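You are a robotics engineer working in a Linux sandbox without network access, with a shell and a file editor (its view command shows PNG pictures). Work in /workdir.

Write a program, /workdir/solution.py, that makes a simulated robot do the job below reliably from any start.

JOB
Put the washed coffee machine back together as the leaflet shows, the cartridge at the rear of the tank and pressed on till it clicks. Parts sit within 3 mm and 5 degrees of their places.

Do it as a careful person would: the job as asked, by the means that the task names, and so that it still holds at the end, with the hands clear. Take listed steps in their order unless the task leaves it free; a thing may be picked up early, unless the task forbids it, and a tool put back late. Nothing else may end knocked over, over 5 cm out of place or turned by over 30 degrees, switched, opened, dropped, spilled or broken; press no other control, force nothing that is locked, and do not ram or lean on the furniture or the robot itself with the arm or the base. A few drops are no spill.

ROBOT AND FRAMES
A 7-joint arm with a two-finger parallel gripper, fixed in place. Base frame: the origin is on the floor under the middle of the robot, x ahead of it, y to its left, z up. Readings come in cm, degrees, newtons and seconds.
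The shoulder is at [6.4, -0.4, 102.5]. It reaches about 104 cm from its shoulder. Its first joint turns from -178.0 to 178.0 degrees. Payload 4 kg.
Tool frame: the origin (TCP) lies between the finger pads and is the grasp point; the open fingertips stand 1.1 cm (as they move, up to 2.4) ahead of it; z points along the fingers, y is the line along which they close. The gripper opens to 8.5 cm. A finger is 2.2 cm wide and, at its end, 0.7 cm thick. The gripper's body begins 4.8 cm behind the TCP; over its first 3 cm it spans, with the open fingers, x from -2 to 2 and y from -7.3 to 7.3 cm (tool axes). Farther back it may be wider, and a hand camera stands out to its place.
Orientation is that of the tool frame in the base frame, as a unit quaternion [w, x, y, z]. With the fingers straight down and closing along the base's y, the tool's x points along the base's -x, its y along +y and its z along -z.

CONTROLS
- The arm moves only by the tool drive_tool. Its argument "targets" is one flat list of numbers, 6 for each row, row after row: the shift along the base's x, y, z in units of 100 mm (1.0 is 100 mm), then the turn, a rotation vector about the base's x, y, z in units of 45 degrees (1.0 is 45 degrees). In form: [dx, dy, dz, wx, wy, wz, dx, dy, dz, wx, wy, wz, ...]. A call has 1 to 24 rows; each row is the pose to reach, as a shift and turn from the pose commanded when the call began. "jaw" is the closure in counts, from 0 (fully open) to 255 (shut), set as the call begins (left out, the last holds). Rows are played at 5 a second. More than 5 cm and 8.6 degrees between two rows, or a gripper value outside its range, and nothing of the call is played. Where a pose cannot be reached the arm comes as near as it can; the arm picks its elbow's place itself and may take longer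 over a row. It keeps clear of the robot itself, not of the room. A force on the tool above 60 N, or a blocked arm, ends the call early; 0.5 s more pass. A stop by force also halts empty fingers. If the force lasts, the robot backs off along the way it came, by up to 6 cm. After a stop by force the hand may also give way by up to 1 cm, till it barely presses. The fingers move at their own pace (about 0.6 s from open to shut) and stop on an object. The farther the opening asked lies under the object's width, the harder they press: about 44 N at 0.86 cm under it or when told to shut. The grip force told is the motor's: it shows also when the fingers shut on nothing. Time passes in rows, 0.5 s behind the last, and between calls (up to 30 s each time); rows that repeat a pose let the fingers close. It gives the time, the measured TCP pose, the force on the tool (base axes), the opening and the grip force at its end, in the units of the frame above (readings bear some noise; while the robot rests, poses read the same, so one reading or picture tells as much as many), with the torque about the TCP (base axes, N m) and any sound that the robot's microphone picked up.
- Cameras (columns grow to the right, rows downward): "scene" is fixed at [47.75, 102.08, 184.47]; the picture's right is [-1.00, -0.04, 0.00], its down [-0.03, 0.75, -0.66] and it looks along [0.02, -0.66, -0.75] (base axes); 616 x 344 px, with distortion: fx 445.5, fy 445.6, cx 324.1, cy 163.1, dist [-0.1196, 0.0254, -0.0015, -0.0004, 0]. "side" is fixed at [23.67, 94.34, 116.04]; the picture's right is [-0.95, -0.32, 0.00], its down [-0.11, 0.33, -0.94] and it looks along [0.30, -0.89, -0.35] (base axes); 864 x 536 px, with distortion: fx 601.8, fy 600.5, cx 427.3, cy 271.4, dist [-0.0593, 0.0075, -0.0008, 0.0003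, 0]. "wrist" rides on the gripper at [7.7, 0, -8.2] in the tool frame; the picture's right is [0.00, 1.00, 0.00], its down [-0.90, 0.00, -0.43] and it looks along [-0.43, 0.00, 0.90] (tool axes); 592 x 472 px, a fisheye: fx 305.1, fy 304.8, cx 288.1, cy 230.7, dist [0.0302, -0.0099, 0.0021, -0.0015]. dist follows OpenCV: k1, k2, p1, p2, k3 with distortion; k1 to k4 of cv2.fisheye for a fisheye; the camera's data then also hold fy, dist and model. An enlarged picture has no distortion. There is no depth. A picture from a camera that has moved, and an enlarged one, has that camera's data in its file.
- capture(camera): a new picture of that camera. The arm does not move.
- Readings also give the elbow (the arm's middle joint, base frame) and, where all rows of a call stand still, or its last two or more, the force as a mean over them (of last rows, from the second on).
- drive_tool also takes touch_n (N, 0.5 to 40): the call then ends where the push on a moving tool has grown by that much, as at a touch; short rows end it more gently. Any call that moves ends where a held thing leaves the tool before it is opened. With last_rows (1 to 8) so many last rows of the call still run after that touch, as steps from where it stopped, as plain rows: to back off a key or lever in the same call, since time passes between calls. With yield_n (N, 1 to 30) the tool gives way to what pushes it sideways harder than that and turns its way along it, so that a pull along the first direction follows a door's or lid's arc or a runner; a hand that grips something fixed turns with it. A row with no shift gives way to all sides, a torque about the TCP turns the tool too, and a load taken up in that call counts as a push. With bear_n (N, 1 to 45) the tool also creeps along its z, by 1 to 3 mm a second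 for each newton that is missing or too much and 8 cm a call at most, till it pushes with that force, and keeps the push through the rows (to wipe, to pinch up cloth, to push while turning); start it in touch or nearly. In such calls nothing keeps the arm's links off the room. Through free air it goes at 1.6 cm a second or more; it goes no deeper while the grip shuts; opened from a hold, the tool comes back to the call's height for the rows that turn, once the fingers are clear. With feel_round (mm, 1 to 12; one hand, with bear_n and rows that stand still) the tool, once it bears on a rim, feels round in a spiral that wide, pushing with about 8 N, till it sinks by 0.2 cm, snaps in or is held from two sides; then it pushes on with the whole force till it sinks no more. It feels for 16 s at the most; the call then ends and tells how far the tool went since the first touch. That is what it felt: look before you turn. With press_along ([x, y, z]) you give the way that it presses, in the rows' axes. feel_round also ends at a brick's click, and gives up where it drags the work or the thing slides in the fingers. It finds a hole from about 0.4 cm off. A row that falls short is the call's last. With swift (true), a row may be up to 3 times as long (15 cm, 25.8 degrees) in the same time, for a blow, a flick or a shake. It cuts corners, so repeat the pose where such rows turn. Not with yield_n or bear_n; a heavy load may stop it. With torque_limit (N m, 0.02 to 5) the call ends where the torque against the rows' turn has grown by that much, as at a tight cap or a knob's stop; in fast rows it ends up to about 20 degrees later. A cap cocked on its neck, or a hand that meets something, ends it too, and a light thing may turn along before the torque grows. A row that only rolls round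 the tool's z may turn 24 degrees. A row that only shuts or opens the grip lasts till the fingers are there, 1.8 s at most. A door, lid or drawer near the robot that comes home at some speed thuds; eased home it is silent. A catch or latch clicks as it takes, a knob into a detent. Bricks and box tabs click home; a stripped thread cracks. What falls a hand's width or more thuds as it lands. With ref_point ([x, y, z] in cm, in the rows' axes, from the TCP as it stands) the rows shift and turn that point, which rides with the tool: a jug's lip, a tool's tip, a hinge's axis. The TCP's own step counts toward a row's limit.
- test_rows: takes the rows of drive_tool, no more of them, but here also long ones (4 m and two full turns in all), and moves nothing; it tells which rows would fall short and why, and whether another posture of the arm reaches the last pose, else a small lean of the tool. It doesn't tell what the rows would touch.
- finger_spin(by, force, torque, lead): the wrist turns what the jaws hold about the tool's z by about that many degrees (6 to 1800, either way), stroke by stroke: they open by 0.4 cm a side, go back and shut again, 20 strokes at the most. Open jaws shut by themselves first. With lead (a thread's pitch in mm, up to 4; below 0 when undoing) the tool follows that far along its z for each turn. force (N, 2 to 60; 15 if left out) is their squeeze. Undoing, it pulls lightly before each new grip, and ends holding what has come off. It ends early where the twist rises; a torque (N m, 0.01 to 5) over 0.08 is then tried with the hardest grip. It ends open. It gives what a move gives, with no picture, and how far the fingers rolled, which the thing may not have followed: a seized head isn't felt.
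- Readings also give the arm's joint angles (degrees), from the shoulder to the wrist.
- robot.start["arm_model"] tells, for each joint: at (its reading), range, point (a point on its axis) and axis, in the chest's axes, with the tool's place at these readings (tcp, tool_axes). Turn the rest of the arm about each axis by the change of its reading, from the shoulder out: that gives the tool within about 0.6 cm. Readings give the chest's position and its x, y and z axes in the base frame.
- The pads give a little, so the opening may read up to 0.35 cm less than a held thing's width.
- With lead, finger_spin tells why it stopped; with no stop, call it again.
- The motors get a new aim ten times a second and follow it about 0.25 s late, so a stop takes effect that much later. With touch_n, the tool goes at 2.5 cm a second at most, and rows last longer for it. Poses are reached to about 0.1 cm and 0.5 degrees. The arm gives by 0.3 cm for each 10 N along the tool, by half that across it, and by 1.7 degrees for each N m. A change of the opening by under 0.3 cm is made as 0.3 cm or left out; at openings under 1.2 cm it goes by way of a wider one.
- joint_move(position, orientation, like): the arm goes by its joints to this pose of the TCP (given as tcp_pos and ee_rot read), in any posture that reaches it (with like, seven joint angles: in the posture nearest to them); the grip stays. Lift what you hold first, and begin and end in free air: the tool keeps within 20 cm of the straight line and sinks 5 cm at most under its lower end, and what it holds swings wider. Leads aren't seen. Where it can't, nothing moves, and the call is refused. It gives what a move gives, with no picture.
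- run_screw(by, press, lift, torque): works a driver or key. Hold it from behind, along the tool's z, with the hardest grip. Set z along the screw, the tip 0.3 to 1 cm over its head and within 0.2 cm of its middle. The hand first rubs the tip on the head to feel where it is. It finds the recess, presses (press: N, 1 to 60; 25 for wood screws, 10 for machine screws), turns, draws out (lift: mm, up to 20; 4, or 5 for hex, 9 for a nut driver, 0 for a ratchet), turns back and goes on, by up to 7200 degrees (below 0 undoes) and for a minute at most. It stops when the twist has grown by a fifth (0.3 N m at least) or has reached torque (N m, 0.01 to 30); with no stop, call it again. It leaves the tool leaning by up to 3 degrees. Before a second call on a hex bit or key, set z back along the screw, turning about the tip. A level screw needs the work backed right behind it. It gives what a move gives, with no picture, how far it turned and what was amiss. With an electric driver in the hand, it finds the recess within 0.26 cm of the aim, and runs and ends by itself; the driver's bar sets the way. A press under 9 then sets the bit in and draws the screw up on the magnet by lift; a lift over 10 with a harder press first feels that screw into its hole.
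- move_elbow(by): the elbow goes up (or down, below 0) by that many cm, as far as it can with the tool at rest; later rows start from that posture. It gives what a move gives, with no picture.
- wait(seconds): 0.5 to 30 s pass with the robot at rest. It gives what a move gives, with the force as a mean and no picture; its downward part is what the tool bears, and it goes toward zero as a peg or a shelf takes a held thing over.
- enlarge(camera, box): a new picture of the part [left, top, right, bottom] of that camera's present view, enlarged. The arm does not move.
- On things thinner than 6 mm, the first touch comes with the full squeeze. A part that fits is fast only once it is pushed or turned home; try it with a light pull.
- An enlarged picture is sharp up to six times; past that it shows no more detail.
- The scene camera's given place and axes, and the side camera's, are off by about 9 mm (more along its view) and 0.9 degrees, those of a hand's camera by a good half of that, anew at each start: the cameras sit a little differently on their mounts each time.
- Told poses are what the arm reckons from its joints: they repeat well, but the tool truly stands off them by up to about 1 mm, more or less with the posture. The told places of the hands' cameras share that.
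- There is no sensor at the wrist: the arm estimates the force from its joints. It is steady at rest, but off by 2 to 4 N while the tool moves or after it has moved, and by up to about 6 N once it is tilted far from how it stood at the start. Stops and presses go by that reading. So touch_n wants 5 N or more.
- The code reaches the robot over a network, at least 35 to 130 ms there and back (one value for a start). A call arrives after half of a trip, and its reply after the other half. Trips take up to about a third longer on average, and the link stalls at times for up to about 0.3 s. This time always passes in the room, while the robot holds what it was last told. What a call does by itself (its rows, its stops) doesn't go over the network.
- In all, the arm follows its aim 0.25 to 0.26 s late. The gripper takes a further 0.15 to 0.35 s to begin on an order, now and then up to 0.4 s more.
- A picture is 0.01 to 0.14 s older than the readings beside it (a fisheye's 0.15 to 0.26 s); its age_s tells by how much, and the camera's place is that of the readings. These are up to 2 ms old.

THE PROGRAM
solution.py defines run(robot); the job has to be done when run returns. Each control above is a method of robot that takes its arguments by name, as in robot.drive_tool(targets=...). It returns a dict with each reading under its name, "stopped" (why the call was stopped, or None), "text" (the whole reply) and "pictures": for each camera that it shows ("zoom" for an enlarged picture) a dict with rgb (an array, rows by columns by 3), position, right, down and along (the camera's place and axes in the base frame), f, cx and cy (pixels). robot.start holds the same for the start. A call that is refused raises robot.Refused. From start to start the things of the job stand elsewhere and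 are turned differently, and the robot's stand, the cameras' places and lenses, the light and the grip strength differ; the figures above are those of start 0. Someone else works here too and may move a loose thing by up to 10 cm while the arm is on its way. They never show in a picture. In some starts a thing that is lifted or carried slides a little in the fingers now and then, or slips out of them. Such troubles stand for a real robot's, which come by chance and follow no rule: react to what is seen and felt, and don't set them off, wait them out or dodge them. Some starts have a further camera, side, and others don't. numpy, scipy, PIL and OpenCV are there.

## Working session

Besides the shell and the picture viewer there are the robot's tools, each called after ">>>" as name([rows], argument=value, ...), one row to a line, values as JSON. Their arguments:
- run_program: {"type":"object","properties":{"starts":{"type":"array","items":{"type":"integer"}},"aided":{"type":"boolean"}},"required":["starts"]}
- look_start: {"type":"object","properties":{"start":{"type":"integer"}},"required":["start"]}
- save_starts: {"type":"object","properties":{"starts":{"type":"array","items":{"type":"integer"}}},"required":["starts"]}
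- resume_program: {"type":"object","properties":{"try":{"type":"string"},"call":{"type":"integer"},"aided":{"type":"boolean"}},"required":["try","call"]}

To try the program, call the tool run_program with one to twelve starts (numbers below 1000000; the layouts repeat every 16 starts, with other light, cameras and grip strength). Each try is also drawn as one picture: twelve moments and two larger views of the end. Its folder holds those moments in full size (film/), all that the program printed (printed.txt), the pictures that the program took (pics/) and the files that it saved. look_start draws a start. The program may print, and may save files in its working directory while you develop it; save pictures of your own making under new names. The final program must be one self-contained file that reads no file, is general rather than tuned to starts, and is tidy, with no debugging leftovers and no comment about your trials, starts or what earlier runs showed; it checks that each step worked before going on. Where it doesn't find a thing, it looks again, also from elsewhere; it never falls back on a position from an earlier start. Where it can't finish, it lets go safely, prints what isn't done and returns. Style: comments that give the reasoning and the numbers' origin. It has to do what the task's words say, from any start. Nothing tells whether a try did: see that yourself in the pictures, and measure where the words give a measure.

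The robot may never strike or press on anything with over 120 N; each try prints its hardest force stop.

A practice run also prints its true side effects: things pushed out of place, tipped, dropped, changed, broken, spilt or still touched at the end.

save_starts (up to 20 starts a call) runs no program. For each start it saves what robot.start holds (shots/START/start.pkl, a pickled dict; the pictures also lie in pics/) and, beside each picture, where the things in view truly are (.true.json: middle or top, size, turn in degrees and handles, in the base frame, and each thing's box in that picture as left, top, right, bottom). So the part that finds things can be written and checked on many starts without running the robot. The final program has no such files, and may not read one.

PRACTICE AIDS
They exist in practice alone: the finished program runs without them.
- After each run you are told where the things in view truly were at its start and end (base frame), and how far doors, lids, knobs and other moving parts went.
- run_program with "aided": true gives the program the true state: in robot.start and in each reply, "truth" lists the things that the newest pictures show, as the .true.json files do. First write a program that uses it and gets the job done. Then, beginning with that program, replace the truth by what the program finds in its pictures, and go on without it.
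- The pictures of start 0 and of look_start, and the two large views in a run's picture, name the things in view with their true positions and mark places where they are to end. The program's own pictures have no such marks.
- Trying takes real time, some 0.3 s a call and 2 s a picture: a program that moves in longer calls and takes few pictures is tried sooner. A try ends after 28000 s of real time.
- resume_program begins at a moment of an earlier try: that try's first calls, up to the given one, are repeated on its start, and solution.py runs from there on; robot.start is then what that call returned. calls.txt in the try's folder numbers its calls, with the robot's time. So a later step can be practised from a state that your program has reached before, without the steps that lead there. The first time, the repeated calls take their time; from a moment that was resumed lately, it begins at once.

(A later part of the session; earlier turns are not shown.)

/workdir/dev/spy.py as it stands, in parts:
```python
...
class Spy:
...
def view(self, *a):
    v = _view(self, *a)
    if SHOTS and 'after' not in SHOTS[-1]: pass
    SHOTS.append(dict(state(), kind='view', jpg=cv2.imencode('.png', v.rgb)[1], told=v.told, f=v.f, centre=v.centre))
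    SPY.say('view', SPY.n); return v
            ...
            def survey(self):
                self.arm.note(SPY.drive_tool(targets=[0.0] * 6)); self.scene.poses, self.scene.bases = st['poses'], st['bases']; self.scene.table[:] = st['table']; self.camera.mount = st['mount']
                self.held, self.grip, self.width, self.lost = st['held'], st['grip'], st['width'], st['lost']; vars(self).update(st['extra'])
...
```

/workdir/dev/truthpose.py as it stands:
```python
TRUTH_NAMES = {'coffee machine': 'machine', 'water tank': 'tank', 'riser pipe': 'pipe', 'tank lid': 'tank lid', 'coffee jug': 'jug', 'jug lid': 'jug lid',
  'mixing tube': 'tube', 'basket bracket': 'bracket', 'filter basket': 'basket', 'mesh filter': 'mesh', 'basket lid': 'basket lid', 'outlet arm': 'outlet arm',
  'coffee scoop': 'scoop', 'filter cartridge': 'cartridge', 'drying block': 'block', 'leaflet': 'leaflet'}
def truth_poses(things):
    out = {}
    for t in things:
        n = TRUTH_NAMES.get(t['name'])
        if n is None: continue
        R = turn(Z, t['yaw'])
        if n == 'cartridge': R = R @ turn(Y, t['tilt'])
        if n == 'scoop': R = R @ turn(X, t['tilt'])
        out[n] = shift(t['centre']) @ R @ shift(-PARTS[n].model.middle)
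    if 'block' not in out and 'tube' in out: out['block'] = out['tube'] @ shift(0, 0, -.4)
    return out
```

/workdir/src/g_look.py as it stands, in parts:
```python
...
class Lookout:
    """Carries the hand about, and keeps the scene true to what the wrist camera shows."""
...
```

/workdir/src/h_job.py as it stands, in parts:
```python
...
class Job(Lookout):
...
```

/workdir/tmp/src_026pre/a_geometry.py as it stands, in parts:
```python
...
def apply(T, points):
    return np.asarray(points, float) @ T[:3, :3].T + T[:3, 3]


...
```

View /workdir/tmp/a.png

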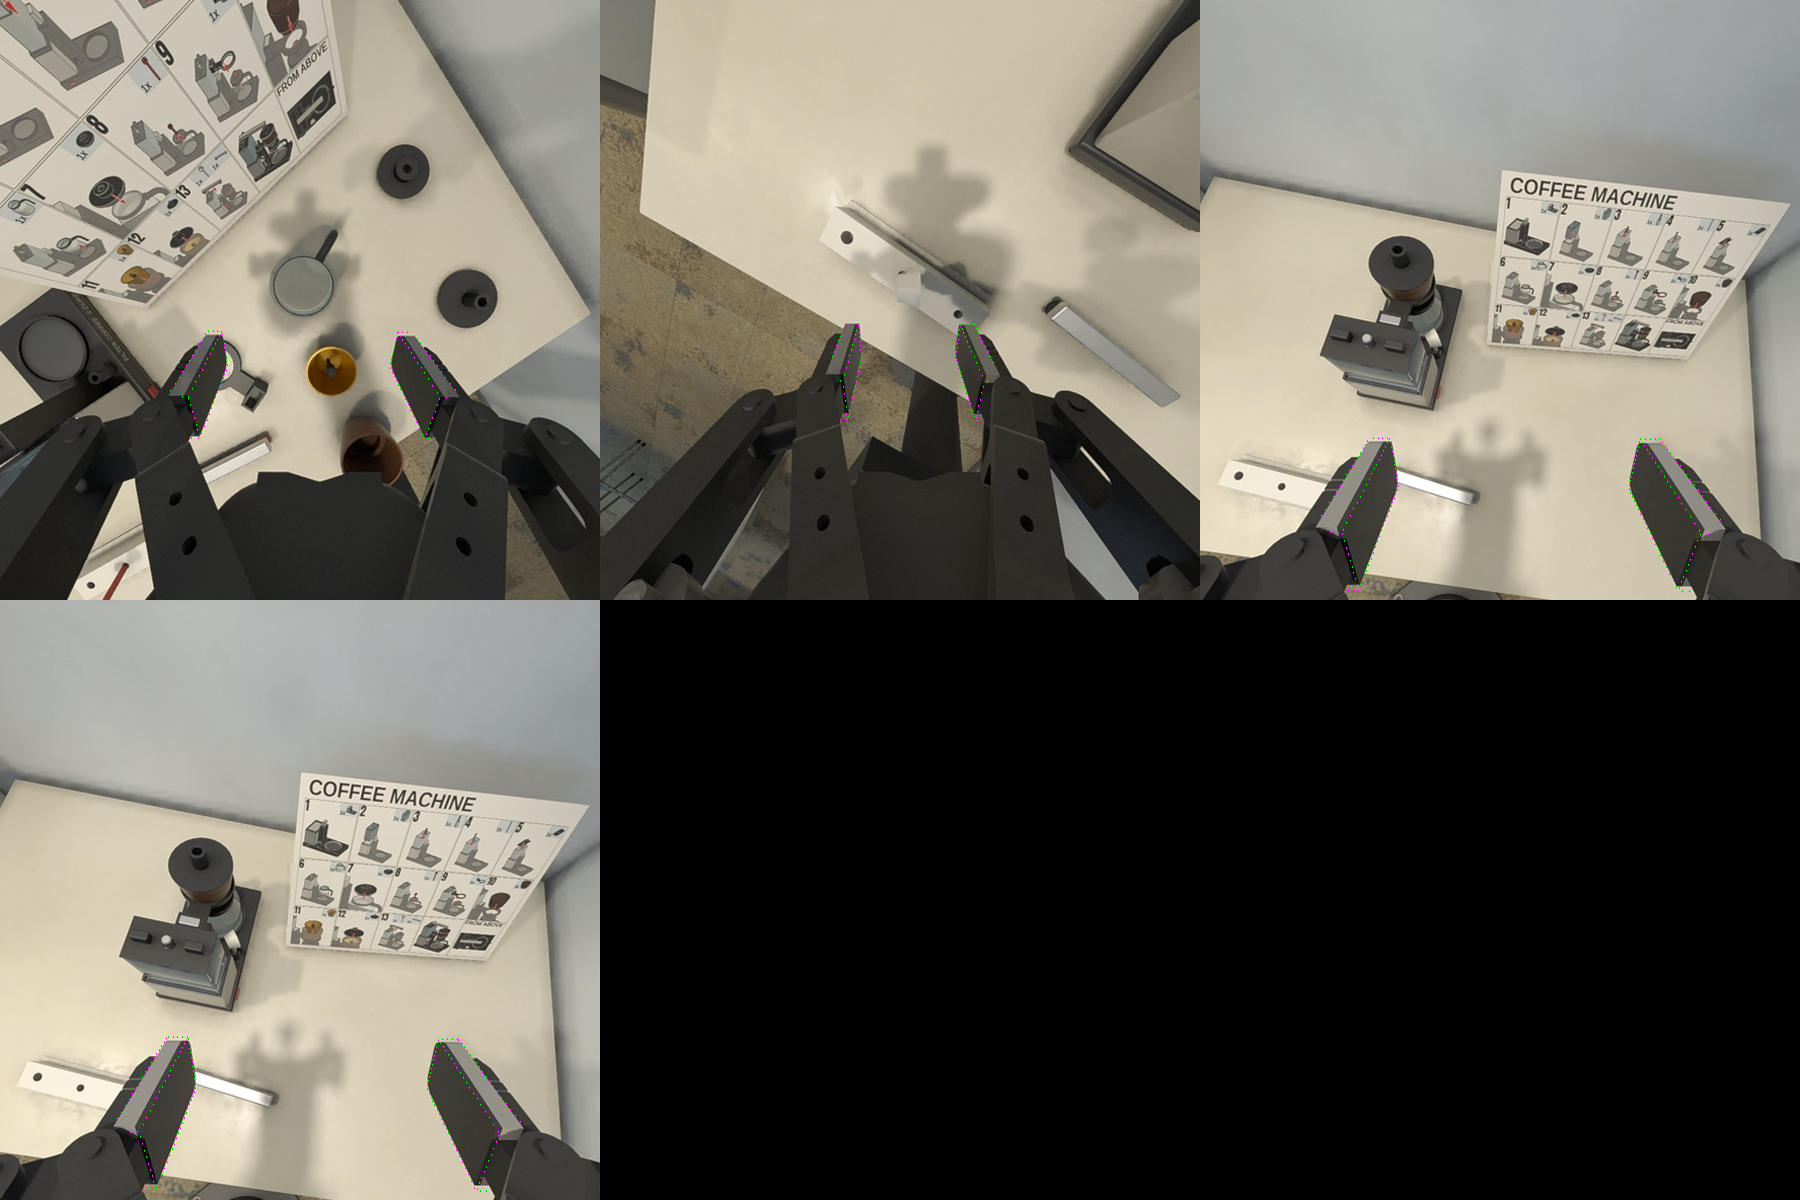

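```bash
cd /workdir; cat build.py; cat src/d_arm.py | sed -n 1,220p
```

```text
"""python3 build.py [extra files]: joins src/[a-f]_*.py (and dev extras) into solution.py"""
import sys,glob,re
files=sorted(glob.glob('/workdir/src/[a-z]_*.py'))+sys.argv[1:]
out=[]
for f in files:
    s=open(f).read()
    s=re.sub(r'^from [a-z]_\w+ import \*\n+','',s,flags=re.M)
    out.append(s.strip('\n')+'\n')
open('/workdir/solution.py','w').write('\n\n'.join(out))
compile(open('/workdir/solution.py').read(),'solution.py','exec')
print(sum(o.count('\n') for o in out),'lines')
from c_vision import *


# ----------------------------------------------------------------------------------------
# The arm.
# ----------------------------------------------------------------------------------------
class Trouble(Exception):
    """A step didn't go as it should; the message says what was seen or felt."""


class Missing(Trouble):
    """A thing can't be found, so that trying again is of no use."""


class NoGrip(Trouble):
    """The hand can't get at a part as it lies, or can't bring it where it is to go."""


# Shoulder to elbow, elbow to wrist and wrist to TCP, from the robot's arm model.
UPPER_ARM, FOREARM, HAND = 42.08, 31.43, 30.95
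# The wrist is kept 0.9 cm short of the stretched arm and 2 cm short of the folded one.
FARTHEST, NEAREST = 72.6, 26.5
# A row may take 5 cm and 8.6 degrees; a call 24 rows.
ROW_CM, ROW_DEGREES, ROWS = 4.0, 7.0, 24
FINGERS_DOWN = turn(X, 180)


def line(a, b, count=20):
    """Poses along the straight way from a to b."""
    spin = rotvec(b @ inv(a))
    return np.array([shift(a[:3, 3] + u * (b - a)[:3, 3]) @ twist(np.r_[0, 0, 0, u * spin]) @ shift(-a[:3, 3]) @ a
                     for u in np.linspace(0, 1, count)])


def paced(way, pace=ROW_CM):
    """Rows along a way of closely spaced poses. It starts and ends with a half step, so that
    corners aren't cut and a held part isn't jerked."""
    turns = Rotation.from_matrix(way[:, :3, :3])
    lengths = np.maximum(np.linalg.norm(np.diff(way[:, :3, 3], axis=0), axis=1) / pace,
                         np.degrees((turns[1:] * turns[:-1].inv()).magnitude()) / ROW_DEGREES) + 1e-6
    gone = np.r_[0, np.cumsum(lengths)]
    count = int(np.ceil(gone[-1]))
    marks = np.r_[(np.arange(count) + 0.5) / count, 1] * gone[-1]
    rows = np.tile(np.eye(4), (len(marks), 1, 1))
    rows[:, :3, :3] = Slerp(gone, turns)(marks).as_matrix()
    rows[:, :3, 3] = np.column_stack([np.interp(marks, gone, way[:, k, 3]) for k in range(3)])
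    return rows


def elbow_up(wrist):
    """For wrist points, from the shoulder: the elbow, the forearm's direction and the elbow's axis."""
    span = np.linalg.norm(wrist, axis=-1, keepdims=True)
    out = wrist / span
    side = unit(np.cross(Z, out))
    ahead = (UPPER_ARM ** 2 - FOREARM ** 2 + span ** 2) / (2 * span)
    elbow = ahead * out + np.sqrt(np.maximum(UPPER_ARM ** 2 - ahead ** 2, 0)) * np.cross(out, side)
    return elbow, unit(wrist - elbow), side


class Arm:
    """Moves the robot and keeps its latest readings."""

    def __init__(self, robot):
        self.robot = robot
        model, self.chest = robot.start['arm_model'], np.array(robot.start['chest position'])
        self.joints = list(zip(self.chest + model['point'], unit(model['axis']), model['at']))
        self.first_pose = frame(self.chest + model['tcp'], *model['tool_axes'])
        self.shoulder = self.chest + [*model['point'][0][:2], model['point'][1][2]]
        self.clicks = 0
        self.note(robot.start)

    def note(self, reply):
        w, x, y, z = reply['ee_rot']
        self.pose = frame(reply['tcp_pos'], *Rotation.from_quat([x, y, z, w]).as_matrix().T)
        self.opening = float(np.clip(reply['gripper_width'], 0, FULL_OPENING))
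        self.force = np.array(reply.get('mean force', reply['contact_force']), float)
        self.angles, self.stopped = np.array(reply['joint angles']), reply['stopped']
        self.clicks += any(word in str(reply.get('heard')) for word in ('snap', 'click'))

    # ------------------------------------------------------------------ reach
    def wrist(self, poses):
        return poses[..., :3, 3] - HAND * poses[..., :3, 2] - self.shoulder

    def posture(self, poses, like=0.0):
        """Tool poses as the arm has them with its elbow up: the wrist's bearing, radius and height
        from the shoulder, and its roll, bend and spin (the last three joints). The arm's limits
        are plain bounds on these, so it can follow any straight line between two postures. Of
        the wrist's two ways to bend, it is the one whose roll is nearer to `like`."""
        x, z, wrist = poses[..., :3, 0], poses[..., :3, 2], self.wrist(poses)
        _, fore, side = elbow_up(wrist)
        hinge = unit(np.cross(fore, z))
        usual = side * np.cos(np.radians(like)) + np.cross(side, fore) * np.sin(np.radians(like))
        hinge = hinge * np.where(np.sum(hinge * usual, -1, keepdims=True) < 0, -1, 1)

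        def angle(a, b, c):
            return np.degrees(np.arctan2(np.sum(a * b, -1), np.sum(a * c, -1)))

        return np.stack([angle(wrist, Y, X), np.linalg.norm(wrist[..., :2], axis=-1), wrist[..., 2],
                         angle(hinge, np.cross(side, fore), side), angle(z, np.cross(hinge, fore), fore),
                         angle(x, hinge, np.cross(z, hinge))], -1)

    def pose_of(self, posture):
        bearing, radius, height, roll, bend, spin = posture
        wrist = radius * radial(bearing) + height * Z
        _, fore, side = elbow_up(wrist)
        hinge = apply(turn(fore, -roll), side)
        z = apply(turn(hinge, bend), fore)
        x = apply(turn(z, -spin), np.cross(z, hinge))
        return frame(self.shoulder + wrist + HAND * z, x, np.cross(z, x), z)

    def angles_for(self, pose, like=0.0):
        """The joint angles of a pose's posture."""
        bearing, _, _, roll, bend, spin = self.posture(pose, like)
        elbow, fore, _ = elbow_up(self.wrist(pose))
        return np.array([bearing, heading((elbow[2], elbow @ radial(bearing))), 0, angle_between(elbow, fore), roll, bend, spin])

    def forward(self, angles):
        """The tool's poses for rows of joint angles."""
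        poses = np.eye(4)
        for (point, axis, at), column in zip(self.joints, angles.T):
            poses = poses @ shift(point) @ np.array([turn(axis, angle - at) for angle in column]) @ shift(-point)
        return poses @ self.first_pose

    def strain(self, poses):
        """What each tool pose costs the arm: 0 if it is easy, infinite if it is out of reach. The
        limits leave room, as the arm moves its elbow and that changes the wrist's angles."""
        _, radius, height, roll, bend, spin = np.moveaxis(self.posture(poses), -1, 0)
        span = np.hypot(radius, height)
        out = np.linalg.norm(poses[..., :2, 3] - self.shoulder[:2], axis=-1)
        cost = 0
        for value, easy, limit in ((span, 67, FARTHEST), (span, 34, NEAREST), (bend, 100, 114), (bend, -25, -90),
                                   (np.abs(bend), 28, 14), (np.abs(roll), 50, 115), (np.abs(spin), 100, 155),
                                   (out, 28, 20), (radius, 28, 20)):
            share = np.maximum((value - easy) / (limit - easy), 0)
            cost = cost + np.where(share > 1, np.inf, 1.5 * share ** 2)
        return cost

    def rise(self, pose, by, plumb=False):
        """A way up from a pose. It draws in as far as the wrist needs to reach or, if `plumb`, leans the
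        hand over the TCP for that. It leans out where the wrist would bend too far. Where the wrist would
        come straight, at which the arm swings its elbow round, it is kept as it is; the hand then swings
        up by half as much again."""
        if by <= 0:
            return pose[None]
        first = self.posture(pose)
        for stiff in (False, True):
            way = []
            for height in np.linspace(0, by / 1.5 if stiff else by, 8)[1:]:
                up = shift(0, 0, height) @ pose
                _, radius, level = self.posture(up)[:3]
                limits = np.sqrt(np.maximum(np.array([NEAREST + 1, FARTHEST - 0.2]) ** 2 - level ** 2, 20 ** 2))
                inward = self.wrist(up) * [1, 1, 0] * (np.clip(radius, *limits) / radius - 1)
                lean = plumb * np.degrees(np.cross(inward, up[:3, 2]) / HAND)
                up = shift(self.shoulder + self.wrist(up) + inward) @ twist(np.r_[0, 0, 0, lean]) @ shift(
                    -up[:3, 3]) @ up @ shift(0, 0, HAND)
                way.append(np.minimum(self.posture(up, first[3]), [999, 999, 999, 999, 114, 999]))
            way = np.array(way)
            if stiff:
                way[:, 3:] = first[3:]
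            if (np.min(way[:, 4] * np.sign(first[4])) > min(abs(first[4]), 24) - 1
                    and np.abs(way[:, 3] - first[3]).max() < 45 and np.abs(way[:, 5]).max() < 160):
                break
        return np.array([pose] + [self.pose_of(posture) for posture in way])

    # ------------------------------------------------------------------ moves
    def drive(self, **arguments):
        try:
            self.note(self.robot.drive_tool(**arguments))
        except self.robot.Refused as refusal:
            raise Trouble(f'a move was refused: {refusal}')

    def play(self, poses, **options):
        """Drives through the poses; tells whether it got to the last. Each call's rows count from
        the measured pose, which takes out what the arm sags under a load."""
        poses = list(poses)
        while poses:
            rows = np.array([np.r_[pose[:3, 3] - self.pose[:3, 3], rotvec(pose @ inv(self.pose))]
                             for pose in poses[:ROWS]])
            # Far round, rotation vectors lie farther apart than the turns they stand for.
            too_far = np.linalg.norm(np.diff(rows[:, 3:], axis=0), axis=1) > 8.3
            count = 1 + np.argmax(too_far) if too_far.any() else len(rows)
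            targets = (rows[:count] / np.repeat([10, 45], 3)).ravel().tolist()
            self.drive(targets=targets, **options)
            miss = inv(poses[count - 1]) @ self.pose
            if self.stopped or np.linalg.norm(miss[:3, 3]) > 0.8 or np.linalg.norm(rotvec(miss)) > 1.3:
                return False
            poses = poses[count:]
        return True

    def glide(self, pose, pace=2.0, **options):
        """Goes straight to a pose nearby and comes to rest there."""
        return self.play([*paced(line(self.pose, pose, 2), pace), pose], **options)

    def open_to(self, opening):
        """Sets the fingers and stands still till they are there (1.4 s, with their delay)."""
        jaw = int(round(255 * np.clip(1 - opening / FULL_OPENING, 0, 1)))
        self.drive(targets=[0.0] * 6 * 5, jaw=jaw)

    def bear(self, force, **options):
        """Presses straight down with that force for 1.6 s."""
        self.drive(targets=[0.0] * 6 * 8, bear_n=force, press_along=[0, 0, -1], **options)

    def swing(self, angles, pose):
        """Goes by the joints, through rows of angles, to the pose that they end at. This is what
        keeps the elbow up. It is split up till joints that turn evenly keep within about a
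        centimetre of that way, and so near each chord that the robot needs no detour."""
        way = self.forward(angles)
        ends = way[[0, -1], :3, 3]
        aside = np.linalg.norm(way[:, :3, 3] - np.linspace(*ends, len(way)), axis=1).max()
        even = self.forward(np.linspace(*angles[[0, -1]], len(way)))
        bent = np.linalg.norm((even - way)[:, :3] * [8, 8, 8, 1], axis=(1, 2)).max() > 1.2
        if len(way) > 4 and (bent or aside > 14 or way[:, 2, 3].min() < ends[:, 2].min() - 3):
            half = len(way) // 2
            return self.swing(angles[:half + 1], way[half]) and self.swing(angles[half:], pose)
        try:
            self.note(self.robot.joint_move(position=pose[:3, 3].tolist(), like=angles[-1].tolist(),
                                            orientation=np.roll(Rotation.from_matrix(pose[:3, :3]).as_quat(), 1).tolist()))
        except self.robot.Refused:
            return self.play(paced(np.array([self.pose, *way[1:-1], pose])))
        return not self.stopped
```

```bash
cd /workdir; cat > dev/x_pads.py <<'E'
_lf = Lookout.look_from
def look_from(self, *a):
    v = _lf(self, *a)
    self.nlook = getattr(self, 'nlook', 0) + 1
    if self.nlook in (2, 3, 4, 7, 9): self.view(apply(self.arm.pose, (0, 0, -0.5)), 5.5); SHOTS[-1]['pads'] = True
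    return v
Lookout.look_from = look_from
def work(self): self.survey()
Job.work = work
E
python3 build.py dev/truthpose.py dev/spy.py dev/x_pads.py
```

```text
2668 lines
```

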